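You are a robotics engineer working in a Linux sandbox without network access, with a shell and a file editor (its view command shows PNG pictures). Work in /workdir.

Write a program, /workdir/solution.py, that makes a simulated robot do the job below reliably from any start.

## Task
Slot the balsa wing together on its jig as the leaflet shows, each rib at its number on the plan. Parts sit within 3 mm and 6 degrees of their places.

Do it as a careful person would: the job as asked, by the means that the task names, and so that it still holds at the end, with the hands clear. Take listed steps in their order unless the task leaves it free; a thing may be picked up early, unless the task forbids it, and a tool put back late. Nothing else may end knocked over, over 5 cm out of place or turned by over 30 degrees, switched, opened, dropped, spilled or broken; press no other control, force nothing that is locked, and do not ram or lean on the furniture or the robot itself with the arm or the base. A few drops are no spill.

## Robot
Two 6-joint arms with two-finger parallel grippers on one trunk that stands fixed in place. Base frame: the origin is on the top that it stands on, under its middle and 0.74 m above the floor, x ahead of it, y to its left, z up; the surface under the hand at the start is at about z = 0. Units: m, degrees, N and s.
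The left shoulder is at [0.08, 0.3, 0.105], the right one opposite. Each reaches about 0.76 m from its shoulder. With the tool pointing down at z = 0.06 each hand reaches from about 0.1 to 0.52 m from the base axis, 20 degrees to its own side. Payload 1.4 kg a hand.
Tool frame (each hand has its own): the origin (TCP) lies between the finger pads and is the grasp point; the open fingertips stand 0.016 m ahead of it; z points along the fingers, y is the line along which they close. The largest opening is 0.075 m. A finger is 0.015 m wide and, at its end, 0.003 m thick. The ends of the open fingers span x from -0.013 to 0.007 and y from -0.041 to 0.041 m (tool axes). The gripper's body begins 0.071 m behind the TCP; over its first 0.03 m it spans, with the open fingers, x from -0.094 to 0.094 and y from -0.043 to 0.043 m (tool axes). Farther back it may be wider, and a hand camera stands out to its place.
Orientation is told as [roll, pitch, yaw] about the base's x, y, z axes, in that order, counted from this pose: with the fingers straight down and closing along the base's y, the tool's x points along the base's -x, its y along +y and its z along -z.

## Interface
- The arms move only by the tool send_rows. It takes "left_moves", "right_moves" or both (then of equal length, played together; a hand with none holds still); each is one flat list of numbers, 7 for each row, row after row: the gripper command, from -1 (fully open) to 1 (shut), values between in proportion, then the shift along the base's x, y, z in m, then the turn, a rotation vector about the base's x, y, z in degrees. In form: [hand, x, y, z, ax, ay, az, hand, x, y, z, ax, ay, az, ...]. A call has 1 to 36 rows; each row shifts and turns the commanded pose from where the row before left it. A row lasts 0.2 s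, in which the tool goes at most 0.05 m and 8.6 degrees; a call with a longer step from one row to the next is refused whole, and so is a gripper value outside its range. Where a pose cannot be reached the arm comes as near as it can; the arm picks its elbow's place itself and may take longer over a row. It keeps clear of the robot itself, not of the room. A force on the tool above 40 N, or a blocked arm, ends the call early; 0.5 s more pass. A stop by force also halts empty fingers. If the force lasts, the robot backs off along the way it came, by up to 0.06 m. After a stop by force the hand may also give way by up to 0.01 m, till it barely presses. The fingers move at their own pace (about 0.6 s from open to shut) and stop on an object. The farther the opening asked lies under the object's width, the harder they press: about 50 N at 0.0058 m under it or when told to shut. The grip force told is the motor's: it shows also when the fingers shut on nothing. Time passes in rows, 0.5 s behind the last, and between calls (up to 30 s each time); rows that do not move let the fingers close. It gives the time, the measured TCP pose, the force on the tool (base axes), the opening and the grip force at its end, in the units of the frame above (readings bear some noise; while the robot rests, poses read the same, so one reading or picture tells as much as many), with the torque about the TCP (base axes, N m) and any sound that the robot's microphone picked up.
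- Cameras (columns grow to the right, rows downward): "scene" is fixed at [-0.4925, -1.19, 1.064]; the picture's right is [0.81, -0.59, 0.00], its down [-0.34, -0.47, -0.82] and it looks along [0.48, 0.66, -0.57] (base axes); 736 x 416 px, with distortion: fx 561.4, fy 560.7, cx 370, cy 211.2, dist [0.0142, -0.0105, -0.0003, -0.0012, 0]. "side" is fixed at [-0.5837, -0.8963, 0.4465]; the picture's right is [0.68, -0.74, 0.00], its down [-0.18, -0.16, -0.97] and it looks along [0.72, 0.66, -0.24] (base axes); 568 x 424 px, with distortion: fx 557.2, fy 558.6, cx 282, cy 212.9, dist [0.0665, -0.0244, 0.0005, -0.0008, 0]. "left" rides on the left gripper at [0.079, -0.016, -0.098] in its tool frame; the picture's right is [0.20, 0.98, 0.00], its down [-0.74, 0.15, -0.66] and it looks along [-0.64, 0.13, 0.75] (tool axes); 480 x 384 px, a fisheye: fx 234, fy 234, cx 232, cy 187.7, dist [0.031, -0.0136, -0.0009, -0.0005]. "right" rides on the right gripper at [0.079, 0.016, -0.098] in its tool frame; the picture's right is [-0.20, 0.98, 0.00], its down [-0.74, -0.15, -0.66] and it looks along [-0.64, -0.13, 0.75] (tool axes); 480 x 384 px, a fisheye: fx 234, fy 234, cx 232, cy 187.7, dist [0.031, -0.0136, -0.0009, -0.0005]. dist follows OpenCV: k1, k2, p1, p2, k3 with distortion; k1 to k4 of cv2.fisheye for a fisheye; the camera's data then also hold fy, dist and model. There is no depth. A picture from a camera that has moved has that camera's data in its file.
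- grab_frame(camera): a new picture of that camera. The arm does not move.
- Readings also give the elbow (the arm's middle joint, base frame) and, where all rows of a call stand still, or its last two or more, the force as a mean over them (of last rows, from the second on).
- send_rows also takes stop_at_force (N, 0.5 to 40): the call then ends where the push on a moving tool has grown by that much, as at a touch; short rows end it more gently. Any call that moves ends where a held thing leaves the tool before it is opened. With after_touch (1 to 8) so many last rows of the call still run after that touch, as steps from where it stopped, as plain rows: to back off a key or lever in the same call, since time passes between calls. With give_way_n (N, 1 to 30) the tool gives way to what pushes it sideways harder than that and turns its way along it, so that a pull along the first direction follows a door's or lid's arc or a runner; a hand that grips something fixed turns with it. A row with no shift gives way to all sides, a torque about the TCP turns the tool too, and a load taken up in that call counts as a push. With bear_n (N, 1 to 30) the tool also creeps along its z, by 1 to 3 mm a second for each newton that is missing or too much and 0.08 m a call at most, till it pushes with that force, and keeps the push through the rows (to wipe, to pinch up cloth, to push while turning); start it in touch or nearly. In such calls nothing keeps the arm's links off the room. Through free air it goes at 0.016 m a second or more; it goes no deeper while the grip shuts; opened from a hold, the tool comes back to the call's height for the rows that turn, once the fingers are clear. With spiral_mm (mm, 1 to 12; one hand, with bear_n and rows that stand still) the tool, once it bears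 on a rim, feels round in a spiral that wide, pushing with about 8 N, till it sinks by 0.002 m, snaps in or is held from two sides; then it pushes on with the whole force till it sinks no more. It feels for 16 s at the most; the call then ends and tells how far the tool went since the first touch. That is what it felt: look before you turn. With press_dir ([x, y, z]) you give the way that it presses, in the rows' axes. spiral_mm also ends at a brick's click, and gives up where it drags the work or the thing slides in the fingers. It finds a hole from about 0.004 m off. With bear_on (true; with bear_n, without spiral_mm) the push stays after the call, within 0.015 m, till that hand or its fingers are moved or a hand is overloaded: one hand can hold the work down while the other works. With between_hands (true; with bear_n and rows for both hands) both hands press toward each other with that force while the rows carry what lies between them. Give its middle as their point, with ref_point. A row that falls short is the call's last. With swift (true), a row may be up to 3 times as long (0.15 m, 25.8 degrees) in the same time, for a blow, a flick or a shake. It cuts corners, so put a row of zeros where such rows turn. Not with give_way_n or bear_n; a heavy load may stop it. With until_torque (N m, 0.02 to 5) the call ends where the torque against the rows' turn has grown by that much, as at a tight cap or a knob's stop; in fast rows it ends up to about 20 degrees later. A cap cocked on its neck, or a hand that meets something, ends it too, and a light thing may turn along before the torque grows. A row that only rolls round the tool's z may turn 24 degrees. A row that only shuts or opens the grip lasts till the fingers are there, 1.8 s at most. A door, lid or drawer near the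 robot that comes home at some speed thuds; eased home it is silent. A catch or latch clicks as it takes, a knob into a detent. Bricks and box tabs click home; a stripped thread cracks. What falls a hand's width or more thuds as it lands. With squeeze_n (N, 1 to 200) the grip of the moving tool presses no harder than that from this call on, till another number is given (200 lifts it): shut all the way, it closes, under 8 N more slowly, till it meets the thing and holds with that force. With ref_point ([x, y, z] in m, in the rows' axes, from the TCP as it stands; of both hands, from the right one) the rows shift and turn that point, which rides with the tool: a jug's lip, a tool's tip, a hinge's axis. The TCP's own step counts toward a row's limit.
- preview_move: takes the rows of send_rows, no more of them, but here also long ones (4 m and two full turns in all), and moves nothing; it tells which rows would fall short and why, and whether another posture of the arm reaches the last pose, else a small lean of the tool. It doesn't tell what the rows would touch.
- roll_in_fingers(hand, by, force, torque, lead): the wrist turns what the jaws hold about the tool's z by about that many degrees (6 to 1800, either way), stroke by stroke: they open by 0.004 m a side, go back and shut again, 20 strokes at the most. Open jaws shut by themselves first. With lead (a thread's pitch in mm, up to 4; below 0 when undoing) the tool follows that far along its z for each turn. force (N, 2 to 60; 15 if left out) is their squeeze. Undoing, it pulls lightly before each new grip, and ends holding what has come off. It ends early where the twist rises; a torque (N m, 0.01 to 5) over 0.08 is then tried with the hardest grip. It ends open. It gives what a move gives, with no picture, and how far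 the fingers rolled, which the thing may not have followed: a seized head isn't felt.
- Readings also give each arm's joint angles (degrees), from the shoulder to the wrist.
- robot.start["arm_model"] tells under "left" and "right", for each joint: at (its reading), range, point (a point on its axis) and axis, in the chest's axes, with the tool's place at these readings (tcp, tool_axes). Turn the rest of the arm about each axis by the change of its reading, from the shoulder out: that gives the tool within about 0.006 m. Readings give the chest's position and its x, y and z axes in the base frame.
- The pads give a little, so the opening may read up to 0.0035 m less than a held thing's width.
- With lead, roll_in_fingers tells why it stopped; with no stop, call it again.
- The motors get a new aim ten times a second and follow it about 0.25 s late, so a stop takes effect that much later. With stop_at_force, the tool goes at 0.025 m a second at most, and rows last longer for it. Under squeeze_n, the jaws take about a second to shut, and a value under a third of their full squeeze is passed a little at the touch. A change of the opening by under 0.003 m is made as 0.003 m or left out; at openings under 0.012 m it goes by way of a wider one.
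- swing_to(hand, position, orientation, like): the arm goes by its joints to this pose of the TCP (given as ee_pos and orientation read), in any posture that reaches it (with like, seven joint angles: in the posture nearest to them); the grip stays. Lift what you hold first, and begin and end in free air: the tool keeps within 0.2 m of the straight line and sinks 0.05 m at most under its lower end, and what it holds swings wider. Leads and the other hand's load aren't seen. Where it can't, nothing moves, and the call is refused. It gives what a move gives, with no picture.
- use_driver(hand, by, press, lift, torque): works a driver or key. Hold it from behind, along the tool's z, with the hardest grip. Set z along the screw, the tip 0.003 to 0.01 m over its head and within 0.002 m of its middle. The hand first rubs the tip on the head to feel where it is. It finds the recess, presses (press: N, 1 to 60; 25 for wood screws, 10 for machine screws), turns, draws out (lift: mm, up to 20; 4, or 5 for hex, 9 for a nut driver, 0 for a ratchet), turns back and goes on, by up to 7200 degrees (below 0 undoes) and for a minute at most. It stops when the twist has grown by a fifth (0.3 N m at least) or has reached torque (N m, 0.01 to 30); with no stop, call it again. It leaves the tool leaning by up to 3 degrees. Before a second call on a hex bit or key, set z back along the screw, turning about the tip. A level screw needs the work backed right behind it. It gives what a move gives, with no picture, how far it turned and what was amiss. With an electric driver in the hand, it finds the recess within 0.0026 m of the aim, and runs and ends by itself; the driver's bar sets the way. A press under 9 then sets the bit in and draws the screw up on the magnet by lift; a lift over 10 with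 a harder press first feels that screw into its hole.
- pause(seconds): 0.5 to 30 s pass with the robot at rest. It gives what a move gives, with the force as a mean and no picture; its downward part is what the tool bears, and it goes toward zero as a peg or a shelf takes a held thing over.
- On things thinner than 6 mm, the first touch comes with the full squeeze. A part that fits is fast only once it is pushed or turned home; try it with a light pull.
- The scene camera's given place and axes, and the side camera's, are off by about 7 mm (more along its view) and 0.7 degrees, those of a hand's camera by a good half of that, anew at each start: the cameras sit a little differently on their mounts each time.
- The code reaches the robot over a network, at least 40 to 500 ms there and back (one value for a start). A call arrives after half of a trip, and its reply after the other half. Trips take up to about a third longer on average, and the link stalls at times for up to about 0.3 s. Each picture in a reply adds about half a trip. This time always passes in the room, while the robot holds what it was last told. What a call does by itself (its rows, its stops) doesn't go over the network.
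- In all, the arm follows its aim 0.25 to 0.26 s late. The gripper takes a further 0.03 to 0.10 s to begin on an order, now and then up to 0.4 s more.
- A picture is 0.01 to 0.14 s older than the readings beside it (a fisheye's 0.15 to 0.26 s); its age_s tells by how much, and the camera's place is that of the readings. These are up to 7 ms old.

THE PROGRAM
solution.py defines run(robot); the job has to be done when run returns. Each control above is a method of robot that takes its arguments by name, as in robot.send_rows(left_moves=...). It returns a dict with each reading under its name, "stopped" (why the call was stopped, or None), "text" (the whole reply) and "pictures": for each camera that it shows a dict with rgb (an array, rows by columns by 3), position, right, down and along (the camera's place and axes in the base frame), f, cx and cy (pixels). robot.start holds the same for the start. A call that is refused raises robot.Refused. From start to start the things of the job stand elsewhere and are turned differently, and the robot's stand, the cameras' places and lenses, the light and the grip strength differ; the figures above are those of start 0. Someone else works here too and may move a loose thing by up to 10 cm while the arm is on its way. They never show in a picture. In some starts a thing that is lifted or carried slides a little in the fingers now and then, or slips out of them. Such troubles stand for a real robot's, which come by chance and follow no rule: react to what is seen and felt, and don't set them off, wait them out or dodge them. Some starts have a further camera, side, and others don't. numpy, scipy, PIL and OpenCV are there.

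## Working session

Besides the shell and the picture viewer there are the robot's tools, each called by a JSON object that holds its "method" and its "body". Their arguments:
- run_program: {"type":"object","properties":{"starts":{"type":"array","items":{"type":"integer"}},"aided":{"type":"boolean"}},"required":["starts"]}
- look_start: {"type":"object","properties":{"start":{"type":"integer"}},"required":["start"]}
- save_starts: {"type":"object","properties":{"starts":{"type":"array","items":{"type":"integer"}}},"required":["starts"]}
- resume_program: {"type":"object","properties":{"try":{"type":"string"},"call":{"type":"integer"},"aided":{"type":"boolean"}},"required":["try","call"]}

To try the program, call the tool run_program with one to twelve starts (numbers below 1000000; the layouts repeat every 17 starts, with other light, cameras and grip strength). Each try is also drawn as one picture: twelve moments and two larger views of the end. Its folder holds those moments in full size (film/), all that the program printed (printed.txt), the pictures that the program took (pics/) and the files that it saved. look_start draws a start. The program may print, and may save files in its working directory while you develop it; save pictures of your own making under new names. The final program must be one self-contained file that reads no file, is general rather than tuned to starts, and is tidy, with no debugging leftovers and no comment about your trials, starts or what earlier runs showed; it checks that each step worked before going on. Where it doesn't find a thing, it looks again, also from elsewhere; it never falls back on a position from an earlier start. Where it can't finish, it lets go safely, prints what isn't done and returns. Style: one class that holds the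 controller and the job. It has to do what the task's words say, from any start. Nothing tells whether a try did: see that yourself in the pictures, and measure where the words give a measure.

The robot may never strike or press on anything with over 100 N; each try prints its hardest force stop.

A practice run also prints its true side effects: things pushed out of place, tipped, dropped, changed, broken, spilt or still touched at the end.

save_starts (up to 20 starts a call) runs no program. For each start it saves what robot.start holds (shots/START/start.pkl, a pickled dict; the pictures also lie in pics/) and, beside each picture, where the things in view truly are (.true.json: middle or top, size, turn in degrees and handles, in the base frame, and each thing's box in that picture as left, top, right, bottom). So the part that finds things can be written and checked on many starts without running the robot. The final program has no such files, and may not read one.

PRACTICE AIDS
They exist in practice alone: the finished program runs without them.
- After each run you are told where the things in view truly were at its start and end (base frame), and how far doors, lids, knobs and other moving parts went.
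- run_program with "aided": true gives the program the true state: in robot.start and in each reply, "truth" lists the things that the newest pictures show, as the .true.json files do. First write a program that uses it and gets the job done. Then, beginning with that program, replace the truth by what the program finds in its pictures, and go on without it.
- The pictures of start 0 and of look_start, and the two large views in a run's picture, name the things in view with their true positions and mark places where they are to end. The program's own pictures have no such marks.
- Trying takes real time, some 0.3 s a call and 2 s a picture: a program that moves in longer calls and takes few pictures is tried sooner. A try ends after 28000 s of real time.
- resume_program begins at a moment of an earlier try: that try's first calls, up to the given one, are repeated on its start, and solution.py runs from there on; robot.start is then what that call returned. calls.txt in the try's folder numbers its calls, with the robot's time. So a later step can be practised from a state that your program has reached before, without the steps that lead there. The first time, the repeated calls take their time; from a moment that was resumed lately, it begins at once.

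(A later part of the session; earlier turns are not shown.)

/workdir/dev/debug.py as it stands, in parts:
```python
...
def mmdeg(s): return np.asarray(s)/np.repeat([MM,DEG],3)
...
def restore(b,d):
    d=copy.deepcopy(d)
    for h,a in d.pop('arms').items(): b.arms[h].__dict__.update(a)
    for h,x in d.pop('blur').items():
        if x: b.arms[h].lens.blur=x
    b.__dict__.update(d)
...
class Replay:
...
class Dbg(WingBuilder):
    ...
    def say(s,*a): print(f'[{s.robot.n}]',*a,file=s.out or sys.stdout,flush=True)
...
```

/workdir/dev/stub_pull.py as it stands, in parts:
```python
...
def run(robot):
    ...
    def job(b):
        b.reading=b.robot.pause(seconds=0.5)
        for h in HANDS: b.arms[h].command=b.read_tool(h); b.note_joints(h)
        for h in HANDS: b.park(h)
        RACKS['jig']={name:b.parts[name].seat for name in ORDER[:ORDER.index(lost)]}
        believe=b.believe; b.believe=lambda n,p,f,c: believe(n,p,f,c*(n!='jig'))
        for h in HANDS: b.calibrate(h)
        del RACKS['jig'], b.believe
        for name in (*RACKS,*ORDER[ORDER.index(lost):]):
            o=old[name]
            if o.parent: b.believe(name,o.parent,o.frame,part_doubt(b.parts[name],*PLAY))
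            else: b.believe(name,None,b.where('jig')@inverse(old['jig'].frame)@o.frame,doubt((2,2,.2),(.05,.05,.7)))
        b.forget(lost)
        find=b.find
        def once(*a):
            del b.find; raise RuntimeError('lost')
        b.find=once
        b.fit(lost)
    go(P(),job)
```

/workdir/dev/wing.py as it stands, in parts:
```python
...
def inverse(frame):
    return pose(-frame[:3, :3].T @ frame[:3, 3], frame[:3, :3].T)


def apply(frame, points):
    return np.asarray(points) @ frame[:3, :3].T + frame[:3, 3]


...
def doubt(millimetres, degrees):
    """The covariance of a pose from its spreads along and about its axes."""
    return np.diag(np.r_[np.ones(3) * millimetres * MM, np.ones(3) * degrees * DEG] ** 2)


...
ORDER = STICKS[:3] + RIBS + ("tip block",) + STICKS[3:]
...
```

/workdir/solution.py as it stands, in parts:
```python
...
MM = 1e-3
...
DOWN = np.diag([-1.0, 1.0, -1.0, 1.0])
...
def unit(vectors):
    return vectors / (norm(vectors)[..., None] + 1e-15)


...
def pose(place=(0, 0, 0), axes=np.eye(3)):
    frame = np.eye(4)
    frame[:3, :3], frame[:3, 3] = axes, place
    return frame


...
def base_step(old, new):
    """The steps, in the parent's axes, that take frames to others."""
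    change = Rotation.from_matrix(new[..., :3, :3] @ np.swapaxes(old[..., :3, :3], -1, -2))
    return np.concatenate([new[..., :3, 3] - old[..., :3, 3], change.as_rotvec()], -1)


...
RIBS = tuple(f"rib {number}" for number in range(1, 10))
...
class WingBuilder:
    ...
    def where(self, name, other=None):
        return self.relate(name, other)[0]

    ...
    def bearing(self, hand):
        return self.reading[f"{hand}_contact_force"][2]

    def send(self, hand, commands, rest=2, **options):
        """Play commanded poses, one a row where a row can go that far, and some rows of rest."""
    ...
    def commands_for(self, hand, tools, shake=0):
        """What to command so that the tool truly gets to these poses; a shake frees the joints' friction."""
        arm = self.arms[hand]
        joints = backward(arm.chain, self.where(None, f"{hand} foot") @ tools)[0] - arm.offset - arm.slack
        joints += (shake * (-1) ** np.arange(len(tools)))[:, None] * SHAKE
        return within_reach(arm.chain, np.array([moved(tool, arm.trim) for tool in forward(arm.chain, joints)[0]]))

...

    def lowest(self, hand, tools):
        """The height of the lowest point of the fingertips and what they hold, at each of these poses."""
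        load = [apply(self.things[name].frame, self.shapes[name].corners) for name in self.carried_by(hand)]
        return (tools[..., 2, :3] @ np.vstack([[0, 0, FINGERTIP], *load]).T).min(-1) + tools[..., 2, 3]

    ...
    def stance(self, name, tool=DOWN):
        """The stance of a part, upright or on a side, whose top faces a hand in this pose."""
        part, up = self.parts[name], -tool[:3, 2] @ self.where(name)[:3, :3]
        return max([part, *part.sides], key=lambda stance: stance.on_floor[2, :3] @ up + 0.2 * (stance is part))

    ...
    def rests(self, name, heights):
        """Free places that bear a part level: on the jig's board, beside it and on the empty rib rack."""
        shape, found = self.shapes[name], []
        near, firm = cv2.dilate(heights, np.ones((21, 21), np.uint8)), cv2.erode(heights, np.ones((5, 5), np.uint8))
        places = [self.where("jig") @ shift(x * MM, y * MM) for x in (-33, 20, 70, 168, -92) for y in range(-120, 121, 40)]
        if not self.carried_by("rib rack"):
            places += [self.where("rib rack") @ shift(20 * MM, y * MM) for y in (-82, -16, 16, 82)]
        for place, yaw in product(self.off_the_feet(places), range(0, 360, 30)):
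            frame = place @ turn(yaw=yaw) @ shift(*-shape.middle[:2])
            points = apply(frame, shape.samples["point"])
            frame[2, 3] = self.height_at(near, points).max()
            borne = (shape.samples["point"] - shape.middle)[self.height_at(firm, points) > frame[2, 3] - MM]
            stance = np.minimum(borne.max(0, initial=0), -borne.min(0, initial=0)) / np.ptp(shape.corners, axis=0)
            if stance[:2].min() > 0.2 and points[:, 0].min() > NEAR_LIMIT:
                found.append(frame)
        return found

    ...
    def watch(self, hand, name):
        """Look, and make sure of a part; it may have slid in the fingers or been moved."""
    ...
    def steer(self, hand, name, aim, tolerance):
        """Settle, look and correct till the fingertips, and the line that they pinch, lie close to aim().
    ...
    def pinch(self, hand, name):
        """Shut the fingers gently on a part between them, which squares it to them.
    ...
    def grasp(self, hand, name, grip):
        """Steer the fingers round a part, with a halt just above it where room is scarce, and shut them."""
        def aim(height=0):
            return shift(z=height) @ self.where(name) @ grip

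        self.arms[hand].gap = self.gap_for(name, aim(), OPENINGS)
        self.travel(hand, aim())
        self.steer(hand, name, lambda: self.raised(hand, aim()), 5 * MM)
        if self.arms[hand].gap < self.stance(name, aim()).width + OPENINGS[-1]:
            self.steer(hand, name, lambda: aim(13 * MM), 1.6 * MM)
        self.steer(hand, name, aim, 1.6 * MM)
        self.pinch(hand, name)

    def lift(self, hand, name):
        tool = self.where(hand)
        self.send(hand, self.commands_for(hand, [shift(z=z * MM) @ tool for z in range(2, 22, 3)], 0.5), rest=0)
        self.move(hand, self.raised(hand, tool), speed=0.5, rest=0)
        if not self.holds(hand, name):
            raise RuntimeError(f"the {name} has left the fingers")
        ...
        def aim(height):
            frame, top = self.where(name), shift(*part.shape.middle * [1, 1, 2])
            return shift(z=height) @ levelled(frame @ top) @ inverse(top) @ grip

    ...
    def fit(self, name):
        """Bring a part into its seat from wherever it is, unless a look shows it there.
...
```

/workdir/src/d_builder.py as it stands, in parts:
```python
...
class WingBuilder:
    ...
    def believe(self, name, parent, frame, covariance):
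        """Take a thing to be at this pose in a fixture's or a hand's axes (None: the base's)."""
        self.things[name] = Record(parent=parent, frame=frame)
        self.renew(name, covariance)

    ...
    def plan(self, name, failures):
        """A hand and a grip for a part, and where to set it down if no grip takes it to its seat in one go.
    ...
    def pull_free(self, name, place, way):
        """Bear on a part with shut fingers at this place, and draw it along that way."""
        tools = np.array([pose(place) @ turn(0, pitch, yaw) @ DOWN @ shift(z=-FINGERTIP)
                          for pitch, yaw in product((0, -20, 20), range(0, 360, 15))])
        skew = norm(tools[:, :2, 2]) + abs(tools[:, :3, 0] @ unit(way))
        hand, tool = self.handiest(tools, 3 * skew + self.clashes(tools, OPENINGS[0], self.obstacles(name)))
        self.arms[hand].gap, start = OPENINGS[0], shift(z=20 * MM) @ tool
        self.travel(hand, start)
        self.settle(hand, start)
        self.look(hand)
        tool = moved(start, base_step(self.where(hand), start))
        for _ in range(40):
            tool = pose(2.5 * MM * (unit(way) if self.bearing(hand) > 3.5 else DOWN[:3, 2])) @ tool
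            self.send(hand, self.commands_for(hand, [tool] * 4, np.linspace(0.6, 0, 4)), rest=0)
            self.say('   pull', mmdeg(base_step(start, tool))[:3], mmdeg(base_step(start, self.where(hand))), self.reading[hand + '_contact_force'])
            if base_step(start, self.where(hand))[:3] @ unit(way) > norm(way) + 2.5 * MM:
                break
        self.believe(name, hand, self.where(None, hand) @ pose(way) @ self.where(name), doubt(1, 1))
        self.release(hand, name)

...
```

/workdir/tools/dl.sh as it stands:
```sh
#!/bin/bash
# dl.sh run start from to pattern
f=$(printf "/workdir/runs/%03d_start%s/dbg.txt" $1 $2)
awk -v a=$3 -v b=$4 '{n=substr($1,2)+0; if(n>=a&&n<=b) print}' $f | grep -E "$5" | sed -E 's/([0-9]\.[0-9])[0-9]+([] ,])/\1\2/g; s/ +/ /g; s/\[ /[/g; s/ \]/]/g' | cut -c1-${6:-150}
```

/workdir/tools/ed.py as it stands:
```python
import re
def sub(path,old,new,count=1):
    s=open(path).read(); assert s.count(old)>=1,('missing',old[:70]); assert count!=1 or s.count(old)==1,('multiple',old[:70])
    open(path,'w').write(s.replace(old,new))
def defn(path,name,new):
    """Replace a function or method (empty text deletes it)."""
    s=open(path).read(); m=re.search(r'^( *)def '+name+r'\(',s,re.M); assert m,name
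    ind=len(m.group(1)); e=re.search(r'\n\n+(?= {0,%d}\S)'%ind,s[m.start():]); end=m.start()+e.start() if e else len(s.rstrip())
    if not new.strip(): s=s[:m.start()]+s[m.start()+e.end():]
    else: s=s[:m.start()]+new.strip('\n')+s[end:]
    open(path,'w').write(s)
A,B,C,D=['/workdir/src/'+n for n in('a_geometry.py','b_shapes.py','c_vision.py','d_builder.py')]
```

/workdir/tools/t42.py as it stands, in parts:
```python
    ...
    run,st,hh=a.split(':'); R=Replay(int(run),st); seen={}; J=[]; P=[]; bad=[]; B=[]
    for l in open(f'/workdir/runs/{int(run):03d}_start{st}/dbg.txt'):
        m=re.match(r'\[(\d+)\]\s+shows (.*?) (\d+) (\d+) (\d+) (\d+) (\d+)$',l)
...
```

```bash
cd /workdir && ls runs/054_start710 | head; cat tools/pn.py; sed -n 1,80p dev/debug.py
```

```text
calls.txt
dbg.txt
film
film.png
log.pkl
pics
printed.txt
solution.py
# montage of a logged run's pictures by call number: run start scale n...
import sys; sys.path[:0]=['/workdir/dev','/workdir/tools']
from debug import *
E={e['n']:e for e in entries(int(sys.argv[1]),sys.argv[2]) if e['kind']=='grab_frame'}; k=float(sys.argv[3]); I=[]
for n in map(int,sys.argv[4:]):
    im=cv2.resize(np.ascontiguousarray(cv2.imread(E[n]['file'])[:300][::-1,::-1]),None,fx=k,fy=k,interpolation=cv2.INTER_CUBIC); cv2.putText(im,str(n),(3,14),0,.5,(0,255,255),1); I.append(im)
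c=min(len(I),int(1940//I[0].shape[1])); I+=[I[0]*0]*(-len(I)%c); cv2.imwrite('/workdir/v/m.png',np.vstack([np.hstack(I[i:i+c]) for i in range(0,len(I),c)]))
"""Development wrapper: logs, snapshots, truth comparison."""
import os; os.environ['OMP_NUM_THREADS']='1'; os.environ['OPENBLAS_NUM_THREADS']='1'
import sys,pickle,copy,time,traceback,glob
import numpy as np, cv2
cv2.setNumThreads(1)
try:
    from threadpoolctl import threadpool_limits; threadpool_limits(1)
except Exception: pass
import wing
from wing import *
np.set_printoptions(precision=2,suppress=True,linewidth=220,legacy='1.25')
STATIC=('robot','parts','shapes','fingers','fine_grid','coarse_grid','out','hull','troubles','believe','find')
import __main__
if not hasattr(__main__,'Refused'): __main__.Refused=ValueError
def mmdeg(s): return np.asarray(s)/np.repeat([MM,DEG],3)
class Tap:
    def __init__(s,r): s.r=r; s.start=r.start; s.Refused=r.Refused; s.n=0; s.truth={}; s.f=open('log.pkl','wb'); s.note('start',{},r.start)
    def note(s,k,a,r):
        for t in r.get('truth') or []: s.truth[t['name']]=t
        r=dict(r)
        if k!='start' and r.get('pictures'): r['pictures']={c:{**p,'rgb':None} for c,p in r['pictures'].items()}
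        s.dump(dict(kind=k,n=s.n,args=a,r=r))
    def dump(s,e): pickle.dump(e,s.f); s.f.flush()
    def __getattr__(s,k):
        def f(**a):
            s.n+=1; r=getattr(s.r,k)(**a); s.note(k,a,r); return r
        return f
def snapshot(b):
    d={k:v for k,v in b.__dict__.items() if k not in STATIC and k not in('arms','views')}
    d['reading']={k:v for k,v in d['reading'].items() if k!='pictures'}
    d['arms']={h:{k:v for k,v in a.__dict__.items() if k!='lens'} for h,a in b.arms.items()}
    d['blur']={h:getattr(a.lens,'blur',None) for h,a in b.arms.items()}
    return copy.deepcopy(d)
def restore(b,d):
    d=copy.deepcopy(d)
    for h,a in d.pop('arms').items(): b.arms[h].__dict__.update(a)
    for h,x in d.pop('blur').items():
        if x: b.arms[h].lens.blur=x
    b.__dict__.update(d)
def entries(run,start='*'):
    d=glob.glob(f'/workdir/runs/{run:03d}_start{start}')[0]; out=[]
    with open(d+'/log.pkl','rb') as f:
        while True:
            try: e=pickle.load(f)
            except Exception: break
            e['dir']=d; out.append(e)
    files=sorted((f for f in glob.glob(d+'/pics/*.png') if not os.path.basename(f).startswith('000_')),key=lambda f:int(os.path.basename(f).split('_')[0]))
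    g=[e for e in out if e['kind']=='grab_frame']
    for e,f in zip(g,files[len(files)-len(g):] if len(files)>=len(g) else files): e['file']=f
    return out
def withpic(e):
    r=dict(e['r'])
    if e['kind']=='grab_frame':
        c=e['args']['camera']; r['pictures']={c:{**r['pictures'][c],'rgb':cv2.imread(e['file'])[...,::-1].copy()}}
    return r
class Replay:
    Refused=ValueError
    def __init__(s,run,start='*'): s.E=entries(run,start); s.start=s.E[0]['r']; s.calls={e['n']:e for e in s.E if e['kind'] not in('start','snap')}; s.snaps={e['n']:e['d'] for e in s.E if e['kind']=='snap'}; s.n=0; s.truth={}
    def dump(s,e): pass
    def __getattr__(s,k):
        def f(**a):
            s.n+=1
            if s.n not in s.calls or s.calls[s.n]['kind']!=k: raise EOFError(f'replay diverged at {s.n} {k}')
            r=withpic(s.calls[s.n])
            for t in r.get('truth') or []: s.truth[t['name']]=t
            return r
        return f
NUM='one two three four five six seven eight nine'.split()
TRUE={'main spar':'main spar','rear spar':'rear spar','trailing edge':'trailing edge strip','dowel':'leading edge dowel','top spar':'top spar','tip block':'wing tip block',**{f'rib {i+1}':f'number {n} rib' for i,n in enumerate(NUM)}}
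def short(n): return ''.join(w[:2] for w in n.split())
class Dbg(WingBuilder):
    out=None
    def say(s,*a): print(f'[{s.robot.n}]',*a,file=s.out or sys.stdout,flush=True)
    def measure(s,v,name,*a,**k):
        f=super().measure(v,name,*a,**k); v.__dict__.setdefault('fits',{})[name]=f; return f
    def snap(s,hand):
        v=super().snap(hand); v.fits={}; return v
    def look(s,hand,*a,**k):
        s.robot.dump(dict(kind='snap',n=s.robot.n,d=snapshot(s)))
        v=super().look(hand,*a,**k)
```

```bash
cd /workdir && python tools/pn.py 54 710 2 84 120 && tools/dl.sh 54 710 84 86 "." 400; sed -n 80,140p dev/debug.py
```

```text
[84] look l ji:90/104 le:29/96! masp:44/96 resp:37/85! tred:65/173 ri2:65/139 tibl:66/14
[84] shows rib 2 65 65 139 0 5081
[84] steer [-0.5 -0.0 -0.9 0.0 0.2 0.0] aim [-0.0 0.1 -0.4 -0.2 -0.2 -0.0] trim [1.7 0.6 2.4 0.4 -0.2 -0.5] -2.4
[86] gap 0.0
[86] TROUBLE the fingers haven't got the rib 2
        v=super().look(hand,*a,**k)
        s.say('  look',hand[0],' '.join(f"{short(n)}:{f.match*100:.0f}/{f.size:.0f}"+(f"s{f.surprise:.0f}" if f.surprise>3 else '')+('' if f.good else '!') for n,f in v.fits.items() if f))
        return v
    def vs_truth(s,name):
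        t=s.robot.truth.get(TRUE[name])
        if not t or name not in s.things: return None
        c=s.shapes[name].corners; return (apply(s.where(name),(c.min(0)+c.max(0))/2)-t['centre'])/MM
    def truly(s,name):
        t=s.robot.truth.get(TRUE[name])
        if not t: return None
        c=apply(s.parts[name].seat,s.shapes[name].corners); y=-0.0105+0.1*(s.where('jig')[1,3]>0.04)
        return (np.array(t['centre'])-(c.min(0)+c.max(0))/2-[0.271,y,0])/MM,t['yaw'],t['tilt'],t['foot_top_z']
def overlay(b,v,rgb,k=2,trial=()):
    d=b.sketch(v,trial); L=cv2.resize(d.labels.astype(np.float32),None,fx=k/2,fy=k/2,interpolation=cv2.INTER_NEAREST)
    im=cv2.resize(np.ascontiguousarray(rgb[:v.lens.rows]),None,fx=k,fy=k,interpolation=cv2.INTER_CUBIC)
    for n in d.placed:
        m=edge_marks(v,d,n,v.lens.inside if n in b.fingers else v.clear)
        if not m: continue
        T=d.placed[n][1]; off,q,_=edge_candidates(v,m,T,2); h=(q/(1+(off/.7)**2)**2).max(1)
        for p,x in zip(in_picture(v.lens,m,T)[0],h): cv2.circle(im,tuple(int(a) for a in((p+.5)*k-.5)*16),7*k,(0,255,0) if x>.5 else (255,255,0) if x>.15 else (255,0,0),-1,cv2.LINE_AA,4)
    return np.ascontiguousarray(im[::-1,::-1])
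def go(robot,job=None,resume=None,cls=Dbg):
    t=time.process_time(); w=time.time()
    if resume:
        old=Replay(*resume[:2]); now=robot.start
        class P:
            start=old.start; Refused=robot.Refused
            def __getattr__(s,k): return getattr(robot,k)
        b=cls(Tap(P())); restore(b,old.snaps[resume[2]]); b.robot.n=resume[2]
    else: b=cls(Tap(robot))
    b.out=open('dbg.txt','w')
    try: (job or cls.run)(b)
    except Exception as e: print("EXC",repr(e)); traceback.print_exc(file=b.out)
    b.robot.dump(dict(kind='snap',n=b.robot.n,d=snapshot(b)))
    print('calls',b.robot.n,'sim',b.reading['time_s'],'cpu',round(time.process_time()-t),'wall',round(time.time()-w)); b.out.close()
def at(run,start,n,R=None):
    """The builder just before the look that is call n, and that look."""
    R=R or Replay(run,start); b=Dbg(R); restore(b,R.snaps[n-1]); R.n=n-1; e=R.calls[n]; h=e['args']['camera']
    return b,h,withpic(e)['pictures'][h]['rgb']
```

View /workdir/v/m.png

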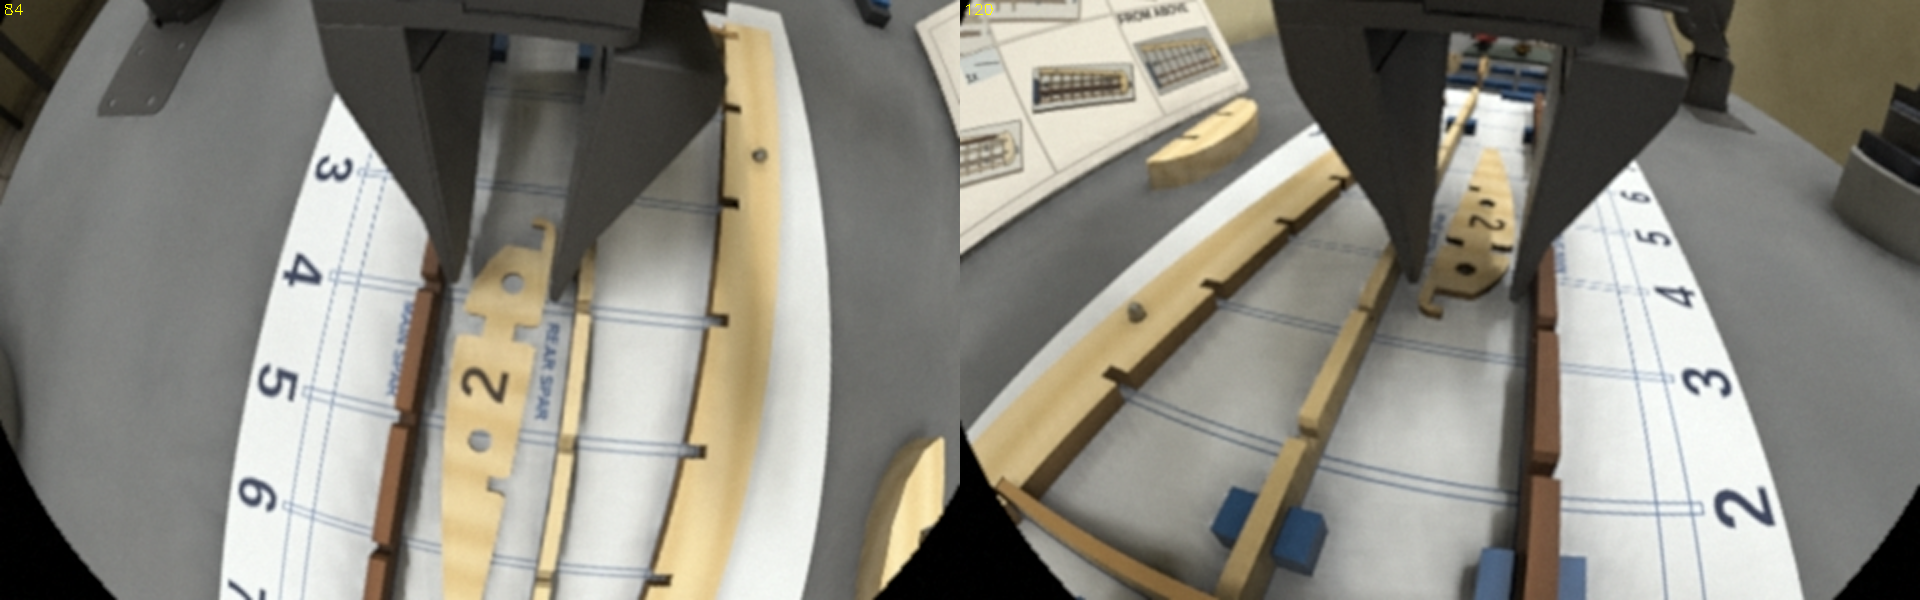

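```bash
cd /workdir && ls runs | awk -F_ '{print $1}' | uniq -c | tail -22 | tr '\n' ' '; for d in runs/04[2-9]_* runs/03[3-9]_* runs/04[01]_*; do [ -f $d/dbg.txt ] && grep -H "plan rib" $d/dbg.txt | grep -v None | sed -E 's/runs\///; s/\/dbg.txt//; s/array//; s/ +/ /g' | cut -c1-140; done | head -70
```

```text
     12 023      12 031      12 032      12 033       1 034       1 035       1 036       1 039       1 040       1 041      12 042       1 043       1 044       1 045       1 046       1 047       1 048       1 049      12 050       1 052       1 053       1 054 042_start608:[213] plan rib 1 right grip 13 fetch [0 0] 0.0 direct 4.9 (([234.99, -22.09, 12. ]), -90)
042_start608:[274] plan rib 2 right grip 13 fetch [0 0] 0.0 direct 2.8 (([234.99, -24.34, 12. ]), -90)
042_start608:[337] plan rib 3 right grip 13 fetch [0 0] 0.0 direct inf (([234.98, -26.59, 12. ]), -90)
042_start611:[147] plan rib 1 right grip 13 fetch [0 0] 0.0 direct inf (([183.87, 9.76, 0. ]), -85)
042_start611:[207] plan rib 2 right grip 13 fetch [0 0] 0.0 direct 3.4 (([184.06, 7.52, 0. ]), -85)
042_start611:[291] plan rib 3 right grip 12 fetch [0 0] 0.3 direct inf (([239.69, 50.08, 12. ]), -85)
042_start611:[435] plan rib 6 right grip 10 fetch [0 0] 2.6 direct 40.4 (([240.26, 43.35, 12. ]), -85)
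042_start614:[232] plan rib 1 right grip 13 fetch [0 0] 0.0 direct inf (([177.44, 63.28, 0. ]), -92)
042_start614:[296] plan rib 2 right grip 13 fetch [0 0] 0.0 direct 3.9 (([177.37, 61.03, 0. ]), -92)
042_start614:[389] plan rib 3 right grip 10 fetch [0 0] 2.2 direct inf (([237.45, 97.04, 12. ]), -92)
042_start614:[533] plan rib 6 right grip 10 fetch [0 0] 2.3 direct 116.4 (([177.11, 52.04, 0. ]), -92)
042_start616:[157] plan rib 1 right grip 13 fetch [0 0] 0.0 direct inf (([177.34, 57.71, 0. ]), -86)
042_start616:[220] plan rib 2 right grip 13 fetch [0 0] 0.0 direct 3.5 (([177.51, 55.46, 0. ]), -86)
042_start618:[153] plan rib 1 right grip 13 fetch [0 0] 0.0 direct 6.2 (([227.09, -1.8 , 12. ]), -91)
042_start618:[215] plan rib 2 right grip 13 fetch [0 0] 0.0 direct 3.2 (([227.06, -4.05, 12. ]), -91)
042_start618:[279] plan rib 3 right grip 13 fetch [0 0] 0.0 direct 4.4 (([227.04, -6.3 , 12. ]), -91)
042_start622:[237] plan rib 3 right grip 11 fetch [0 0] 1.0 direct 50.6 (([239.61, 8.62, 12. ]), -89)
042_start622:[383] plan rib 6 right grip 10 fetch [0 0] 4.1 direct 97.3 (([182.21, -79.2 , 0. ]), -89)
042_start628:[158] plan rib 1 right grip 13 fetch [0 0] 0.0 direct inf (([184.42, 10.21, 0. ]), -85)
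042_start628:[228] plan rib 2 right grip 13 fetch [0 0] 0.0 direct 3.4 (([184.61, 7.97, 0. ]), -85)
042_start628:[289] plan rib 3 right grip 12 fetch [0 0] 0.3 direct inf (([240.13, 50.67, 12. ]), -85)
042_start628:[416] plan rib 6 right grip 10 fetch [0 0] 2.6 direct 40.8 (([240.72, 43.94, 12. ]), -85)
042_start645:[156] plan rib 1 right grip 13 fetch [0 0] 0.0 direct inf (([192.18, 15.5 , 0. ]), -85)
042_start645:[249] plan rib 2 right grip 13 fetch [0 0] 0.0 direct 3.5 (([192.36, 13.26, 0. ]), -85)
042_start645:[309] plan rib 3 right grip 12 fetch [0 0] 0.3 direct inf (([248.13, 55.63, 12. ]), -85)
042_start645:[448] plan rib 6 right grip 10 fetch [0 0] 2.7 direct 41.0 (([248.67, 48.9 , 12. ]), -85)
```

```bash
cd /workdir && for d in runs/050_*; do echo "== $d"; cat $d/printed.txt | cut -c1-160 | head -24; done; cat tools/t18.py
```

```text
== runs/050_start700
the right arm stopped: stopped in row 5 (right hand): the held thing left the tool; the commanded pose is now the measured one
the rib 6 isn't where it was
the rib 6 isn't where it was
no grip reaches the rib 6 as it lies
no grip reaches the rib 6 as it lies
no grip reaches the rib 6 as it lies
no grip reaches the rib 6 as it lies
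no grip reaches the rib 6 as it lies
no grip reaches the rib 6 as it lies
no grip reaches the rib 6 as it lies
no grip reaches the rib 6 as it lies
no grip reaches the rib 6 as it lies
Not done, for the rib 6 doesn't go into its seat. Left to fit: rib 6, rib 7, rib 8, rib 9, tip block, dowel, top spar.
== runs/050_start701
The wing is slotted together.
== runs/050_start702
The wing is slotted together.
== runs/050_start703
the rib 1 isn't where it was
The wing is slotted together.
== runs/050_start704
The wing is slotted together.
== runs/050_start705
the right arm stopped: stopped in row 1 (right hand): the force on the tool passed its limit at 40 N (the readings are from after the stop); the commanded pose 
The wing is slotted together.
== runs/050_start706
The wing is slotted together.
== runs/050_start707
The wing is slotted together.
== runs/050_start708
The wing is slotted together.
== runs/050_start709
The wing is slotted together.
== runs/050_start710
the left arm stopped: stopped in row 18 (left hand): the held thing left the tool; the commanded pose is now the measured one
the rib 2 isn't where it was
the left arm stopped: stopped in row 2 (left hand): the force on the tool passed its limit at 40 N (the readings are from after the stop); the commanded pose is
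the rib 2 isn't where it was
the rib 2 isn't where it was
the left hand has come down on something
the left arm stopped: stopped in row 4 (left hand): the force on the tool passed its limit at 42 N (the readings are from after the stop); the commanded pose is
the left hand has come down on something
the left hand has come down on something
the left hand has come down on something
the left hand has come down on something
Not done, for the rib 2 doesn't go into its seat. Left to fit: rib 2, rib 3, rib 4, rib 5, rib 6, rib 7, rib 8, rib 9, tip block, dowel, top spar.
== runs/050_start711
The wing is slotted together.
# dry run of the handling code with an ideal robot and no vision
import sys,re; sys.path[:0]=['/workdir/dev','/workdir/tools']
from debug import *
run,st,n=int(sys.argv[1]),sys.argv[2],int(sys.argv[3])
R=Replay(run,st); b,h,_=at(0,0,n,R); b.out=open("/tmp/o%s.txt"%st,'w')
for nm in ('tip block','main spar'):
    x,y,_=apply(b.where(nm,'jig'),b.shapes[nm].corners).T; b.far_limit=max(b.far_limit,*(x+.02)*(abs(y)<.19))
print(int(st)%17,round(b.far_limit,3),end=' ')
class Fake:
    Refused=ValueError; n=0; truth={}; rows=0
    def __init__(s): s.cmd={h:b.arms[h].command.copy() for h in HANDS}; s.r=dict(b.reading); s.r['text']=''; s.far=0
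    def dump(s,e): pass
    def send_rows(s,**a):
        s.n+=1
        for h in HANDS:
            for r in np.array(a.get(h+'_moves',[])).reshape(-1,7):
                assert norm(r[1:4])<=.05 and norm(r[4:])<=8.6 and abs(r[0])<=1,r
                s.cmd[h]=moved(s.cmd[h],r[1:]*np.repeat([1,DEG],3)); s.rows+=1
                T=b.where(None,'jig')@b.where(h+' foot')@forward(b.arms[h].chain,backward(b.arms[h].chain,s.cmd[h])[0]+b.arms[h].offset)[0]
                P=apply(T,np.vstack([GRIPPER_BODY,[0,0,.016]]+[apply(b.things[n].frame,b.shapes[n].corners) for n in b.carried_by(h)])); Q=apply(b.where('jig'),P); Q=Q[Q[:,2]<.16]; s.col=min([s.col]+[norm(Q[:,:2]-[.08,y]).min(initial=1) for y in (-.3,.3)]); s.low=min(s.low,b.lowest(h,b.where('jig')@T)) if norm(r[1:3])>.012 else s.low; P=P[abs(P[:,1])<.25]
                if os.environ.get('TR')==s.name and b.carried_by(h) and (norm(r[1:4])>.008 or norm(r[4:])>4.5): print(s.n,h[0],(apply(b.where('jig')@T@b.things[s.name].frame,b.parts[s.name].spine[[0,-1]])*1e3).round().astype(int).ravel(),(backward(b.arms[h].chain,s.cmd[h])[0]/DEG).round())
                if len(P): s.far=max(s.far,(P[:,0]-P[:,2]/2).max())
                s.r[h+'_finger_gap']=(1-r[0])/2*.075 if r[0]<1 else b.parts[s.name].width-.0005
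            s.r[h+'_ee_pos']=s.cmd[h][:3,3]; s.r[h+'_orientation']=Rotation.from_matrix((s.cmd[h]@DOWN)[:3,:3]).as_euler('xyz',degrees=True); s.r[h+'_contact_force']=[0,0,0]
        return dict(s.r)
b.robot=F=Fake(); b.watch=lambda *a:None; b.troubles=(RuntimeError,); b.sink=lambda h,n,d,z:b.follow(h,n,d,0)[0]; b.lower0=b.lower
for name in (STICKS if len(sys.argv)>4 else ORDER):
    F.name=name; F.far=0; F.col=F.low=1; t=time.process_time(); n0,r0=F.n,F.rows
    b.fit(name)
    if name in STICKS: print(short(name),F.n-n0,F.rows-r0,'far',round(F.far*1e3),'col',round(F.col*1e3),'low',round(F.low*1e3),end='; ')
b.out.close(); print(flush=True); os.system("grep TROU /tmp/o%s.txt"%st)
```

```bash
cd /workdir && cat > /tmp/e10.py <<'EOF'
import sys; sys.path.insert(0,'/workdir/tools')
from ed import *
sub(D,'''    def lowest(self, hand, tools):''','''    def inch(self, hand, tool, direction):
        """Go on from a pose by a small step, with a light shake. Gives the new pose."""
        tool = pose(2.5 * MM * unit(direction)) @ tool
        self.send(hand, self.commands_for(hand, [tool] * 4, np.linspace(0.6, 0, 4)), rest=0)
        self.say('   inch', mmdeg(base_step(tool, self.where(hand))), self.reading[hand + '_contact_force'])
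        return tool

    def lowest(self, hand, tools):''')
sub(D,'''            tool = pose(2.5 * MM * (unit(way) if self.bearing(hand) > 3.5 else DOWN[:3, 2])) @ tool
            self.send(hand, self.commands_for(hand, [tool] * 4, np.linspace(0.6, 0, 4)), rest=0)
            self.say('   pull', mmdeg(base_step(start, tool))[:3], mmdeg(base_step(start, self.where(hand))), self.reading[hand + '_contact_force'])
''','''            tool = self.inch(hand, tool, way if self.bearing(hand) > 3.5 else DOWN[:3, 2])
''')
sub(D,'''        """Steer the fingers round a part, with a halt just above it where room is scarce, and shut them."""
''','''        """Steer the fingers round a part, with a halt just above it where room is scarce, and shut them.

        Beside a thin part that lies flat, they first feel for the ground, or they might shut over it.
        """
''')
sub(D,'''        self.steer(hand, name, aim, 1.6 * MM)
        self.pinch(hand, name)
''','''        self.steer(hand, name, aim, 1.6 * MM)
        if self.stance(name, aim()).roll and self.parts[name].width < 7 * MM:
            tool = aim()
            for _ in range(3):
                tool = tool if self.bearing(hand) > 3.5 else self.inch(hand, tool, DOWN[:3, 2])
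            self.watch(hand, name)
        self.pinch(hand, name)
''')
sub(D,'''        """Free places that bear a part level: on the jig's board, beside it and on the empty rib rack."""
        shape, found = self.shapes[name], []
''','''        """Free places that bear a part level: on the jig's board, beside it and on the empty rib rack.

        A rib may fall over, so it stands only where it could then be picked up.
        """
        shape, found, lanes = self.shapes[name], [], (-39, 173, -96) if name in RIBS else (-33, 20, 70, 168, -92)
''')
sub(D,'''for x in (-33, 20, 70, 168, -92) for y in range(-120, 121, 40)]''','''for x in lanes for y in range(-120, 121, 40)]''')
EOF
python /tmp/e10.py && ./mk && python - <<'EOF'
import re
s=open('/workdir/dev/stub_pull.py').read()
if 'limit' not in s:
    s=s.replace("        b.fit(lost)\n","        rec=b.recover\n        def limit(h):\n            if b.robot.n>230: raise KeyError('enough')\n            rec(h)\n        b.recover=limit\n        b.fit(lost)\n")
    open('/workdir/dev/stub_pull.py','w').write(s)
s=open('/workdir/dev/debug.py').read().replace("'believe','find')","'believe','find','recover')")
open('/workdir/dev/debug.py','w').write(s)
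EOF
cp dev/stub_pull.py solution.py
```

```text
(no output)
```

```bash
cd /workdir && cat > tools/t60.py <<'EOF'
# plans for the ribs in logged layouts, with the present rests
import sys; sys.path[:0]=['/workdir/dev','/workdir/tools']
from debug import *
for st in sys.argv[1:]:
    R=Replay(42,st); ks=sorted(k for k in R.snaps if len(R.snaps[k]['things'])>=22)
    k=min(k for k in ks if R.snaps[k]['things']['trailing edge'].parent=='jig')
    b=Dbg(R); restore(b,R.snaps[k]); print('==',st,flush=True)
    for name in ORDER[:12]:
        if name in RIBS:
            b.out=open('/dev/null','w'); import io; b.out=io.StringIO()
            h,g,r=b.plan(name,0)
            if r is not None: print(' '.join(b.out.getvalue().split()[2:12]),(apply(inverse(b.where('jig'))@r,b.shapes[name].middle)*1e3).round(),flush=True)
        b.believe(name,'jig',b.parts[name].seat,doubt(1,1))
EOF
(python tools/t60.py 608 611 614 616 618 622 > /tmp/t60.txt 2>&1 &) ; sleep 1; echo started
```

```text
started
```

{"method": "resume_program", "body": {"try": "050_start710", "call": 484, "aided": true}}

```text
start 710: the program ran to its end; ended at 1685 s after 172 calls; force stops 0; side effects: none; picture: runs/055_start710/film.png
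truly, at the start (base frame, m): number one rib middle [0.388, -0.229, 0.018], turned 180.0 degrees; number two rib middle [0.289, -0.226, 0.018], turned -180.0 degrees; number three rib middle [0.454, -0.224, 0.018], turned 180.0 degrees; number four rib middle [0.223, -0.222, 0.018], turned -180.0 degrees; number five rib middle [0.355, -0.22, 0.018], turned -180.0 degrees; number six rib middle [0.487, -0.217, 0.018], turned -180.0 degrees; number seven rib middle [0.256, -0.215, 0.018], turned -180.0 degrees; number eight rib middle [0.421, -0.213, 0.018], turned -180.0 degrees; number nine rib middle [0.322, -0.211, 0.018], turned -180.0 degrees; main spar middle [0.327, 0.186, 0.019], turned -159.0 degrees; rear spar middle [0.381, 0.354, 0.018], turned 0.0 degrees; trailing edge strip middle [0.38, 0.472, 0.016], turned 6.0 degrees; leading edge dowel middle [0.383, 0.386, 0.016], turned 0.0 degrees; top spar middle [0.383, 0.42, 0.016], turned 0.0 degrees; wing tip block middle [0.458, 0.028, 0.008], turned -171.0 degrees; black gear middle [0.343, -0.41, 0.019], turned -90.0 degrees
truly, at the end (base frame, m): number one rib middle [0.305, 0.25, 0.024], turned -90.0 degrees; number two rib middle [0.302, 0.21, 0.024], turned -90.0 degrees; number three rib middle [0.454, -0.224, 0.018], turned 180.0 degrees; number four rib middle [0.223, -0.222, 0.018], turned -180.0 degrees; number five rib middle [0.355, -0.22, 0.018], turned -180.0 degrees; number six rib middle [0.487, -0.217, 0.018], turned -180.0 degrees; number seven rib middle [0.256, -0.215, 0.018], turned -180.0 degrees; number eight rib middle [0.421, -0.213, 0.018], turned -180.0 degrees; number nine rib middle [0.322, -0.211, 0.018], turned -180.0 degrees; main spar middle [0.271, 0.086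, 0.019], turned -90.0 degrees; rear spar middle [0.317, 0.086, 0.018], turned -90.0 degrees; trailing edge strip middle [0.365, 0.093, 0.016], turned -90.0 degrees; leading edge dowel middle [0.383, 0.386, 0.016], turned 0.0 degrees; top spar middle [0.383, 0.42, 0.016], turned 0.0 degrees; wing tip block middle [0.458, 0.028, 0.008], turned -171.0 degrees; ball bearing middle [0.233, -0.41, 0.017], turned -90.0 degrees
lost
the right arm stopped: a move fell short
calls 172 sim 1684.5 cpu 86 wall 353
```

```bash
cd /workdir && cat /tmp/t60.txt; tools/dl.sh 55 710 60 175 "inch|gap|handover|TROUBLE|way out|plan|lowered|state" 170; head -c 300 solution.py
```

```text
== 608
rib 1 right grip 13 fetch [0 0] 0.0 direct [ -39. -120.   24.]
rib 2 right grip 13 fetch [0 0] 0.0 direct [ -39. -120.   24.]
rib 3 right grip 13 fetch [0 0] 0.0 direct [ -39. -120.   24.]
== 611
rib 1 right grip 13 fetch [0 0] 0.0 direct [ -96. -120.   12.]
rib 2 right grip 13 fetch [0 0] 0.0 direct [ -96. -120.   12.]
rib 3 right grip 12 fetch [0 0] 0.3 direct [-39. -80.  24.]
rib 6 right grip 10 fetch [0 0] 2.6 direct [-39. -80.  24.]
== 614
rib 1 right grip 13 fetch [0 0] 0.0 direct [-96. -80.  12.]
rib 2 right grip 13 fetch [0 0] 0.0 direct [-96. -80.  12.]
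rib 3 right grip 10 fetch [0 0] 2.2 direct [-39. -40.  24.]
rib 6 right grip 10 fetch [0 0] 2.3 direct [-96. -80.  12.]
== 616
rib 1 right grip 13 fetch [0 0] 0.0 direct [-39. -80.  24.]
rib 2 right grip 13 fetch [0 0] 0.0 direct [-96. -80.  12.]
== 618
rib 1 right grip 13 fetch [0 0] 0.0 direct [ -39. -120.   24.]
rib 2 right grip 13 fetch [0 0] 0.0 direct [ -39. -120.   24.]
rib 3 right grip 13 fetch [0 0] 0.0 direct [ -39. -120.   24.]
== 622
rib 3 right grip 11 fetch [0 0] 1.0 direct [-39.   0.  24.]
rib 6 right grip 10 fetch [0 0] 3.9 direct [-96. -80.  12.]
[60] inch [-2.9 2.8 -2.6 1.1 0.1 1.2] [-0.2, 0.5, 0.7]
[61] inch [-3.0 2.4 -1.9 1.1 -0.0 1.2] [0.7, -2.5, 2.8]
[62] inch [-3.2 2.4 0.0 1.0 -0.1 1.1] [1.7, -2.0, 8.2]
[63] inch [-5.3 3.4 0.0 1.3 0.2 1.2] [-1.2, -0.6, 6.2]
[64] inch [-6.7 3.7 -0.1 1.4 0.9 1.5] [-4.0, 0.4, 5.7]
[65] inch [-8.8 4.2 0.0 1.4 1.3 1.6] [-2.6, -3.0, 8.6]
[66] inch [-9.8 5.7 0.3 1.7 1.6 1.6] [0.2, -2.8, 6.2]
[67] inch [-10.4 6.7 0.2 2.0 1.8 1.7] [-4.5, 1.9, 4.1]
[68] inch [-10.7 7.3 0.2 2.1 1.8 1.7] [-0.7, 0.1, 5.9]
[69] inch [-10.4 6.0 0.2 1.8 1.7 1.6] [-2.4, 0.3, 3.3]
[75] state rib 2 [36.3 -90.2 1.8 67.9 -71.8 -71.8] 261.0 146.6 truth (array([-9.2, -120.5 , -10.]), 12.0, 90, [0.0, 0.0])
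[75] way out rib 2 2.0 8.1 roll 90 [-1. 0.0 0.] [-2.3 -31.3 -0.2]
[75] handover -30 left 3 4 10.6 8.7 0.042
[75] handover 30 left 15 4 8.4 7.1 0.054
[75] handover 150 right 11 12 7.9 5.4 0.036
[75] handover 210 right 11 4 7.3 5.4 0.043
[99] inch [-0.1 0.4 2.2 0.2 -0.0 0.1] [-2.3, -2.9, 4.7]
[102] gap 22.3
[120] gap 2.5999999999999996
[139] state rib 2 [-36.8 -130.2 0.1 0.2 0.0 -90.7] 292.1 395.1 truth (array([-68.2, -161.5 , 0.]), 179.0, 0, [0.0, 0.0])
[139] way out rib 2 0.0 0.0 roll 0 [-1. 0.0 0.] [-3.3 -30.9 0.0]
[139] plan rib 2 left grip 4 fetch [0 0] 0.5 direct 0.5 None
[148] gap 2.5999999999999996
[165] lowered -0.4 probe [0. 0. 0.] part [-0.5 -0.4 -0.3 -0.2 0.1 0.1] in hand [0.6 -0.2 -0.3 -0.0 -0.1 0.1]
[172] state rib 2 [0.1 0.2 -0.7 -0.5 -0.4 -0.2] 1.2 0.4 truth (array([-0.2, 0.5 , 0.]), -90.0, 0, [0.0, 0.0])
[172] state rib 2 [0.1 0.2 -0.7 -0.5 -0.4 -0.2] 1.2 0.4 truth (array([-0.2, 0.5 , 0.]), -90.0, 0, [0.0, 0.0])
import sys; sys.path.insert(0,'/workdir/dev')
from debug import *
def run(robot):
    names={t['name']:t for t in robot.start['truth']}
    t=robot.start['time_s']
    st,n=min(((710,484),(700,358),(700,469)),key=lambda c:abs(float(open(f'/workdir/runs/050_start{c[0]}/calls.txt').read().splitlines()
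```

```bash
cd /workdir && python - <<'EOF'
s=open('/workdir/dev/stub_pull.py').read()
s=s.replace("        b.fit(lost)\n","        costs=b.grip_costs\n        b.grip_costs=lambda st,*a: costs(st,*a)+np.array([0,20.*bool(st.roll)])[:,None]\n        b.fit(lost)\n")
open('/workdir/solution.py','w').write(s)
s=open('/workdir/dev/debug.py').read().replace("'find','recover')","'find','recover','grip_costs')")
open('/workdir/dev/debug.py','w').write(s)
EOF
tail -8 solution.py
```

```text
        def limit(h):
            if b.robot.n>230: raise KeyError('enough')
            rec(h)
        b.recover=limit
        costs=b.grip_costs
        b.grip_costs=lambda st,*a: costs(st,*a)+np.array([0,20.*bool(st.roll)])[:,None]
        b.fit(lost)
    go(P(),job)
```

{"method": "resume_program", "body": {"try": "050_start710", "call": 484, "aided": true}}

```text
start 710: the program ran to its end; ended at 1942 s after 236 calls; force stops 0; side effects: wing rib is still touched; picture: runs/056_start710/film.png
truly, at the start (base frame, m): number one rib middle [0.388, -0.229, 0.018], turned 180.0 degrees; number two rib middle [0.289, -0.226, 0.018], turned -180.0 degrees; number three rib middle [0.454, -0.224, 0.018], turned 180.0 degrees; number four rib middle [0.223, -0.222, 0.018], turned -180.0 degrees; number five rib middle [0.355, -0.22, 0.018], turned -180.0 degrees; number six rib middle [0.487, -0.217, 0.018], turned -180.0 degrees; number seven rib middle [0.256, -0.215, 0.018], turned -180.0 degrees; number eight rib middle [0.421, -0.213, 0.018], turned -180.0 degrees; number nine rib middle [0.322, -0.211, 0.018], turned -180.0 degrees; main spar middle [0.327, 0.186, 0.019], turned -159.0 degrees; rear spar middle [0.381, 0.354, 0.018], turned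 0.0 degrees; trailing edge strip middle [0.38, 0.472, 0.016], turned 6.0 degrees; leading edge dowel middle [0.383, 0.386, 0.016], turned 0.0 degrees; top spar middle [0.383, 0.42, 0.016], turned 0.0 degrees; wing tip block middle [0.458, 0.028, 0.008], turned -171.0 degrees; black gear middle [0.343, -0.41, 0.019], turned -90.0 degrees
truly, at the end (base frame, m): number one rib middle [0.305, 0.25, 0.024], turned -90.0 degrees; number two rib middle [0.296, 0.085, 0.038], turned 99.0 degrees; number three rib middle [0.454, -0.224, 0.018], turned 180.0 degrees; number four rib middle [0.223, -0.222, 0.018], turned -180.0 degrees; number five rib middle [0.355, -0.22, 0.018], turned -180.0 degrees; number six rib middle [0.487, -0.217, 0.018], turned -180.0 degrees; number seven rib middle [0.256, -0.215, 0.018], turned -180.0 degrees; number eight rib middle [0.421, -0.213, 0.018], turned -180.0 degrees; number nine rib middle [0.322, -0.211, 0.018], turned -180.0 degrees; main spar middle [0.271, 0.086, 0.019], turned -90.0 degrees; rear spar middle [0.317, 0.087, 0.018], turned -90.0 degrees; trailing edge strip middle [0.365, 0.093, 0.016], turned -90.0 degrees; leading edge dowel middle [0.383, 0.386, 0.016], turned 0.0 degrees; top spar middle [0.383, 0.42, 0.016], turned 0.0 degrees; wing tip block middle [0.458, 0.028, 0.008], turned -171.0 degrees; ball bearing middle [0.233, -0.41, 0.017], turned -90.0 degrees
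lost
the right arm stopped: a move fell short
the left hand has come down on something
the left arm stopped: stopped in row 3 (left hand): the held thing left the tool; the commanded pose is now the measured one
the fingers haven't got the rib 2
the fingers haven't got the rib 2
the rib 2 has left the fingers
EXC KeyError('enough')
calls 236 sim 1941.9 cpu 235 wall 615
```

```bash
cd /workdir && cp final_050.py solution.py; tools/dl.sh 56 710 70 240 "inch|gap|TROUBLE|way out|plan|lowered|state" 170
```

```text
[71] inch [-3.0 -0.3 -2.8 1.1 0.1 1.2] [-0.5, 0.4, -1.4]
[72] inch [-2.7 -0.5 -2.4 1.1 0.1 1.1] [1.6, -2.8, 0.2]
[73] inch [-2.6 -0.7 -2.1 1.0 0. 1.0] [0.3, 0.6, -0.9]
[74] inch [-2.0 -1.2 -2.0 1.0 0.1 0.9] [-1.9, 2.6, 0.2]
[75] inch [-2.6 0.1 -2.0 1.1 0.1 0.9] [1.4, -0.7, 0.1]
[76] inch [-1.7 -0.5 -1.2 1.0 0.0 0.9] [-2.6, 0.8, 0.2]
[77] inch [-1.0 -0.6 -1.5 1.0 0.0 1.] [-0.1, 0.2, 0.4]
[78] inch [-1.6 0.2 -2.2 1.0 0.0 1.1] [-0.2, -1.5, -0.1]
[79] inch [-1.1 -0.5 -1.9 1.0 0.0 0.9] [-2.4, 1.2, -0.5]
[80] inch [-1.9 0.3 -0.6 1.0 0.0 0.9] [0.1, -1.0, 4.7]
[81] inch [-3.8 1.3 -0.6 1.1 0.6 1.1] [-1.3, -1.1, 6.1]
[82] inch [-5.4 1.8 -0.5 1.1 0.8 1.3] [-4.4, 0.6, 3.7]
[83] inch [-5.0 1.4 -0.7 0.9 0.8 1.4] [-2.0, -0.9, 4.0]
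[84] inch [-6.0 2.2 -0.6 1.0 1.0 1.5] [-2.6, 1.5, 3.7]
[85] inch [-8.0 2.6 -0.6 1.3 1.3 1.5] [-3.7, 1.4, 4.8]
[86] inch [-8.7 3.1 -0.5 1.4 1.7 1.6] [-1.5, -3.5, 6.7]
[92] state rib 2 [29.0 -89.5 1.9 67.3 -70.2 -71.9] 258.4 140.3 truth (array([-15.2, -119.5 , -10.]), 12.0, 90, [0.0, 0.0])
[92] way out rib 2 -5.0 11.6 roll 89 [-1. 0.0 0.] [-3.0 -32.0 0.0]
[104] TROUBLE the left hand has come down on something
[110] state rib 2 [29.0 -89.5 1.8 67.6 -70.7 -71.6] 258.4 139.6 truth (array([-15.2, -119.5 , -10.]), 12.0, 90, [0.0, 0.0])
[110] way out rib 2 -5.0 11.9 roll 89 [-1. 0.0 0.] [-3.0 -32.0 -0.0]
[115] inch [-0.1 -0.0 0.0 0.4 0.4 0.5] [0.9, -2.0, 0.4]
[116] inch [-0.9 0.5 -0.2 0.6 0.4 0.3] [-1.7, 1.4, -1.6]
[117] inch [-0.5 -0.3 0.6 0.5 0.3 0.1] [1.2, -1.4, 1.3]
[118] inch [0.5 -0.1 0.2 0.3 0.1 0.0] [-0.5, -1.1, 1.6]
[119] inch [0.1 0.6 0.2 0.6 0.3 0.1] [2.4, -1.8, 0.8]
[120] inch [-0.0 0.2 1.1 0.5 0.2 0.0] [0.0, 0.1, 0.6]
[121] inch [0.3 0.2 0.7 0.5 0.2 0.0] [-0.7, -0.9, 0.8]
[122] inch [0.3 0.7 0.4 0.5 0.3 0.0] [-1.9, 1.3, -0.8]
[123] inch [0.3 0.5 1.0 0.5 0.3 -0.0] [1.0, 0.0, 0.0]
[124] inch [0.2 0.8 2.6 0.7 0.3 0.0] [1.0, -3.0, 10.6]
[125] inch [-1.5 1.5 2.8 0.7 0.6 0.2] [-2.4, 1.2, 7.3]
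[126] inch [-3.6 1.9 3.0 0.9 0.9 0.3] [-1.4, -2.4, 8.2]
[127] inch [-5.7 2.4 2.8 0.8 1.4 0.6] [-2.5, -0.2, 8.1]
[128] inch [-7.1 2.7 2.8 0.8 2.0 0.8] [-4.8, 2.2, 5.3]
[129] inch [-8.7 3.2 2.7 0.9 2.5 0.7] [-4.3, 1.2, 7.5]
[130] inch [-9.1 5.4 3.3 1.3 2.5 0.8] [-2.0, -0.1, 5.1]
[131] inch [-9.2 5.5 3.1 1.5 2.4 0.7] [-4.6, 1.1, 4.1]
[137] state rib 2 [36.0 -89.0 1.4 67.6 -70.4 -71.2] 257.5 140.8 truth (array([-8.2, -119.5 , -10.]), 12.0, 90, [0.0, 0.0])
[137] way out rib 2 1.5 5.5 roll 89 [-1. 0.0 0.] [-2.8 -31.6 -0.3]
[148] inch [-0.7 0.2 -0.2 0.1 0.3 0.0] [3.6, -0.5, -0.2]
[149] inch [0.1 0.7 -0.1 0.1 0.2 0.2] [-2.1, -0.2, -0.6]
[150] inch [-1.1 -0.0 0.7 -0.0 0.2 0.1] [-0.2, 1.3, 0.5]
[154] gap 0.0
[154] TROUBLE the fingers haven't got the rib 2
[177] state rib 2 [34.9 -90.4 1.6 69.0 -69.0 -69.3] 254.7 130.0 truth (array([-8.2, -121.5 , -10.]), 16.0, 90, [0.0, 0.0])
[177] way out rib 2 -0.5 4.8 roll 90 [-1. 0. 0.] [-2.7 -31.5 -0.2]
[189] inch [0.4 -0.1 0.9 -0.0 0.0 -0.0] [0.2, 0.0, 0.4]
[190] inch [-0.2 0.5 0.7 0.1 0.2 0.0] [2.4, -0.7, 0.3]
[191] inch [-0.0 0.9 2.2 0.2 0.1 -0.0] [-0.6, 0.5, 5.3]
[194] gap 19.4
[194] TROUBLE the fingers haven't got the rib 2
[217] state rib 2 [35.2 -90.4 1.7 71.0 -65.5 -65.9] 247.1 124.4 truth (array([-5.2, -122.5 , -10.]), 19.0, 90, [0.0, 0.0])
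[217] way out rib 2 -1.5 8.9 roll 90 [-1. -0.0 0.] [-2.8 -31.4 -0.0]
[229] inch [0.1 1.3 0.3 0.2 0.0 0.1] [-0.3, -0.4, -0.1]
[230] inch [0.0 1.2 0.8 0.2 0.1 0.1] [-2.8, 2.0, 0.2]
[231] inch [0.3 1.5 2.7 0.0 -0.0 0.1] [-0.9, -2.2, 7.2]
[234] gap 20.299999999999997
[236] TROUBLE the rib 2 has left the fingers
```

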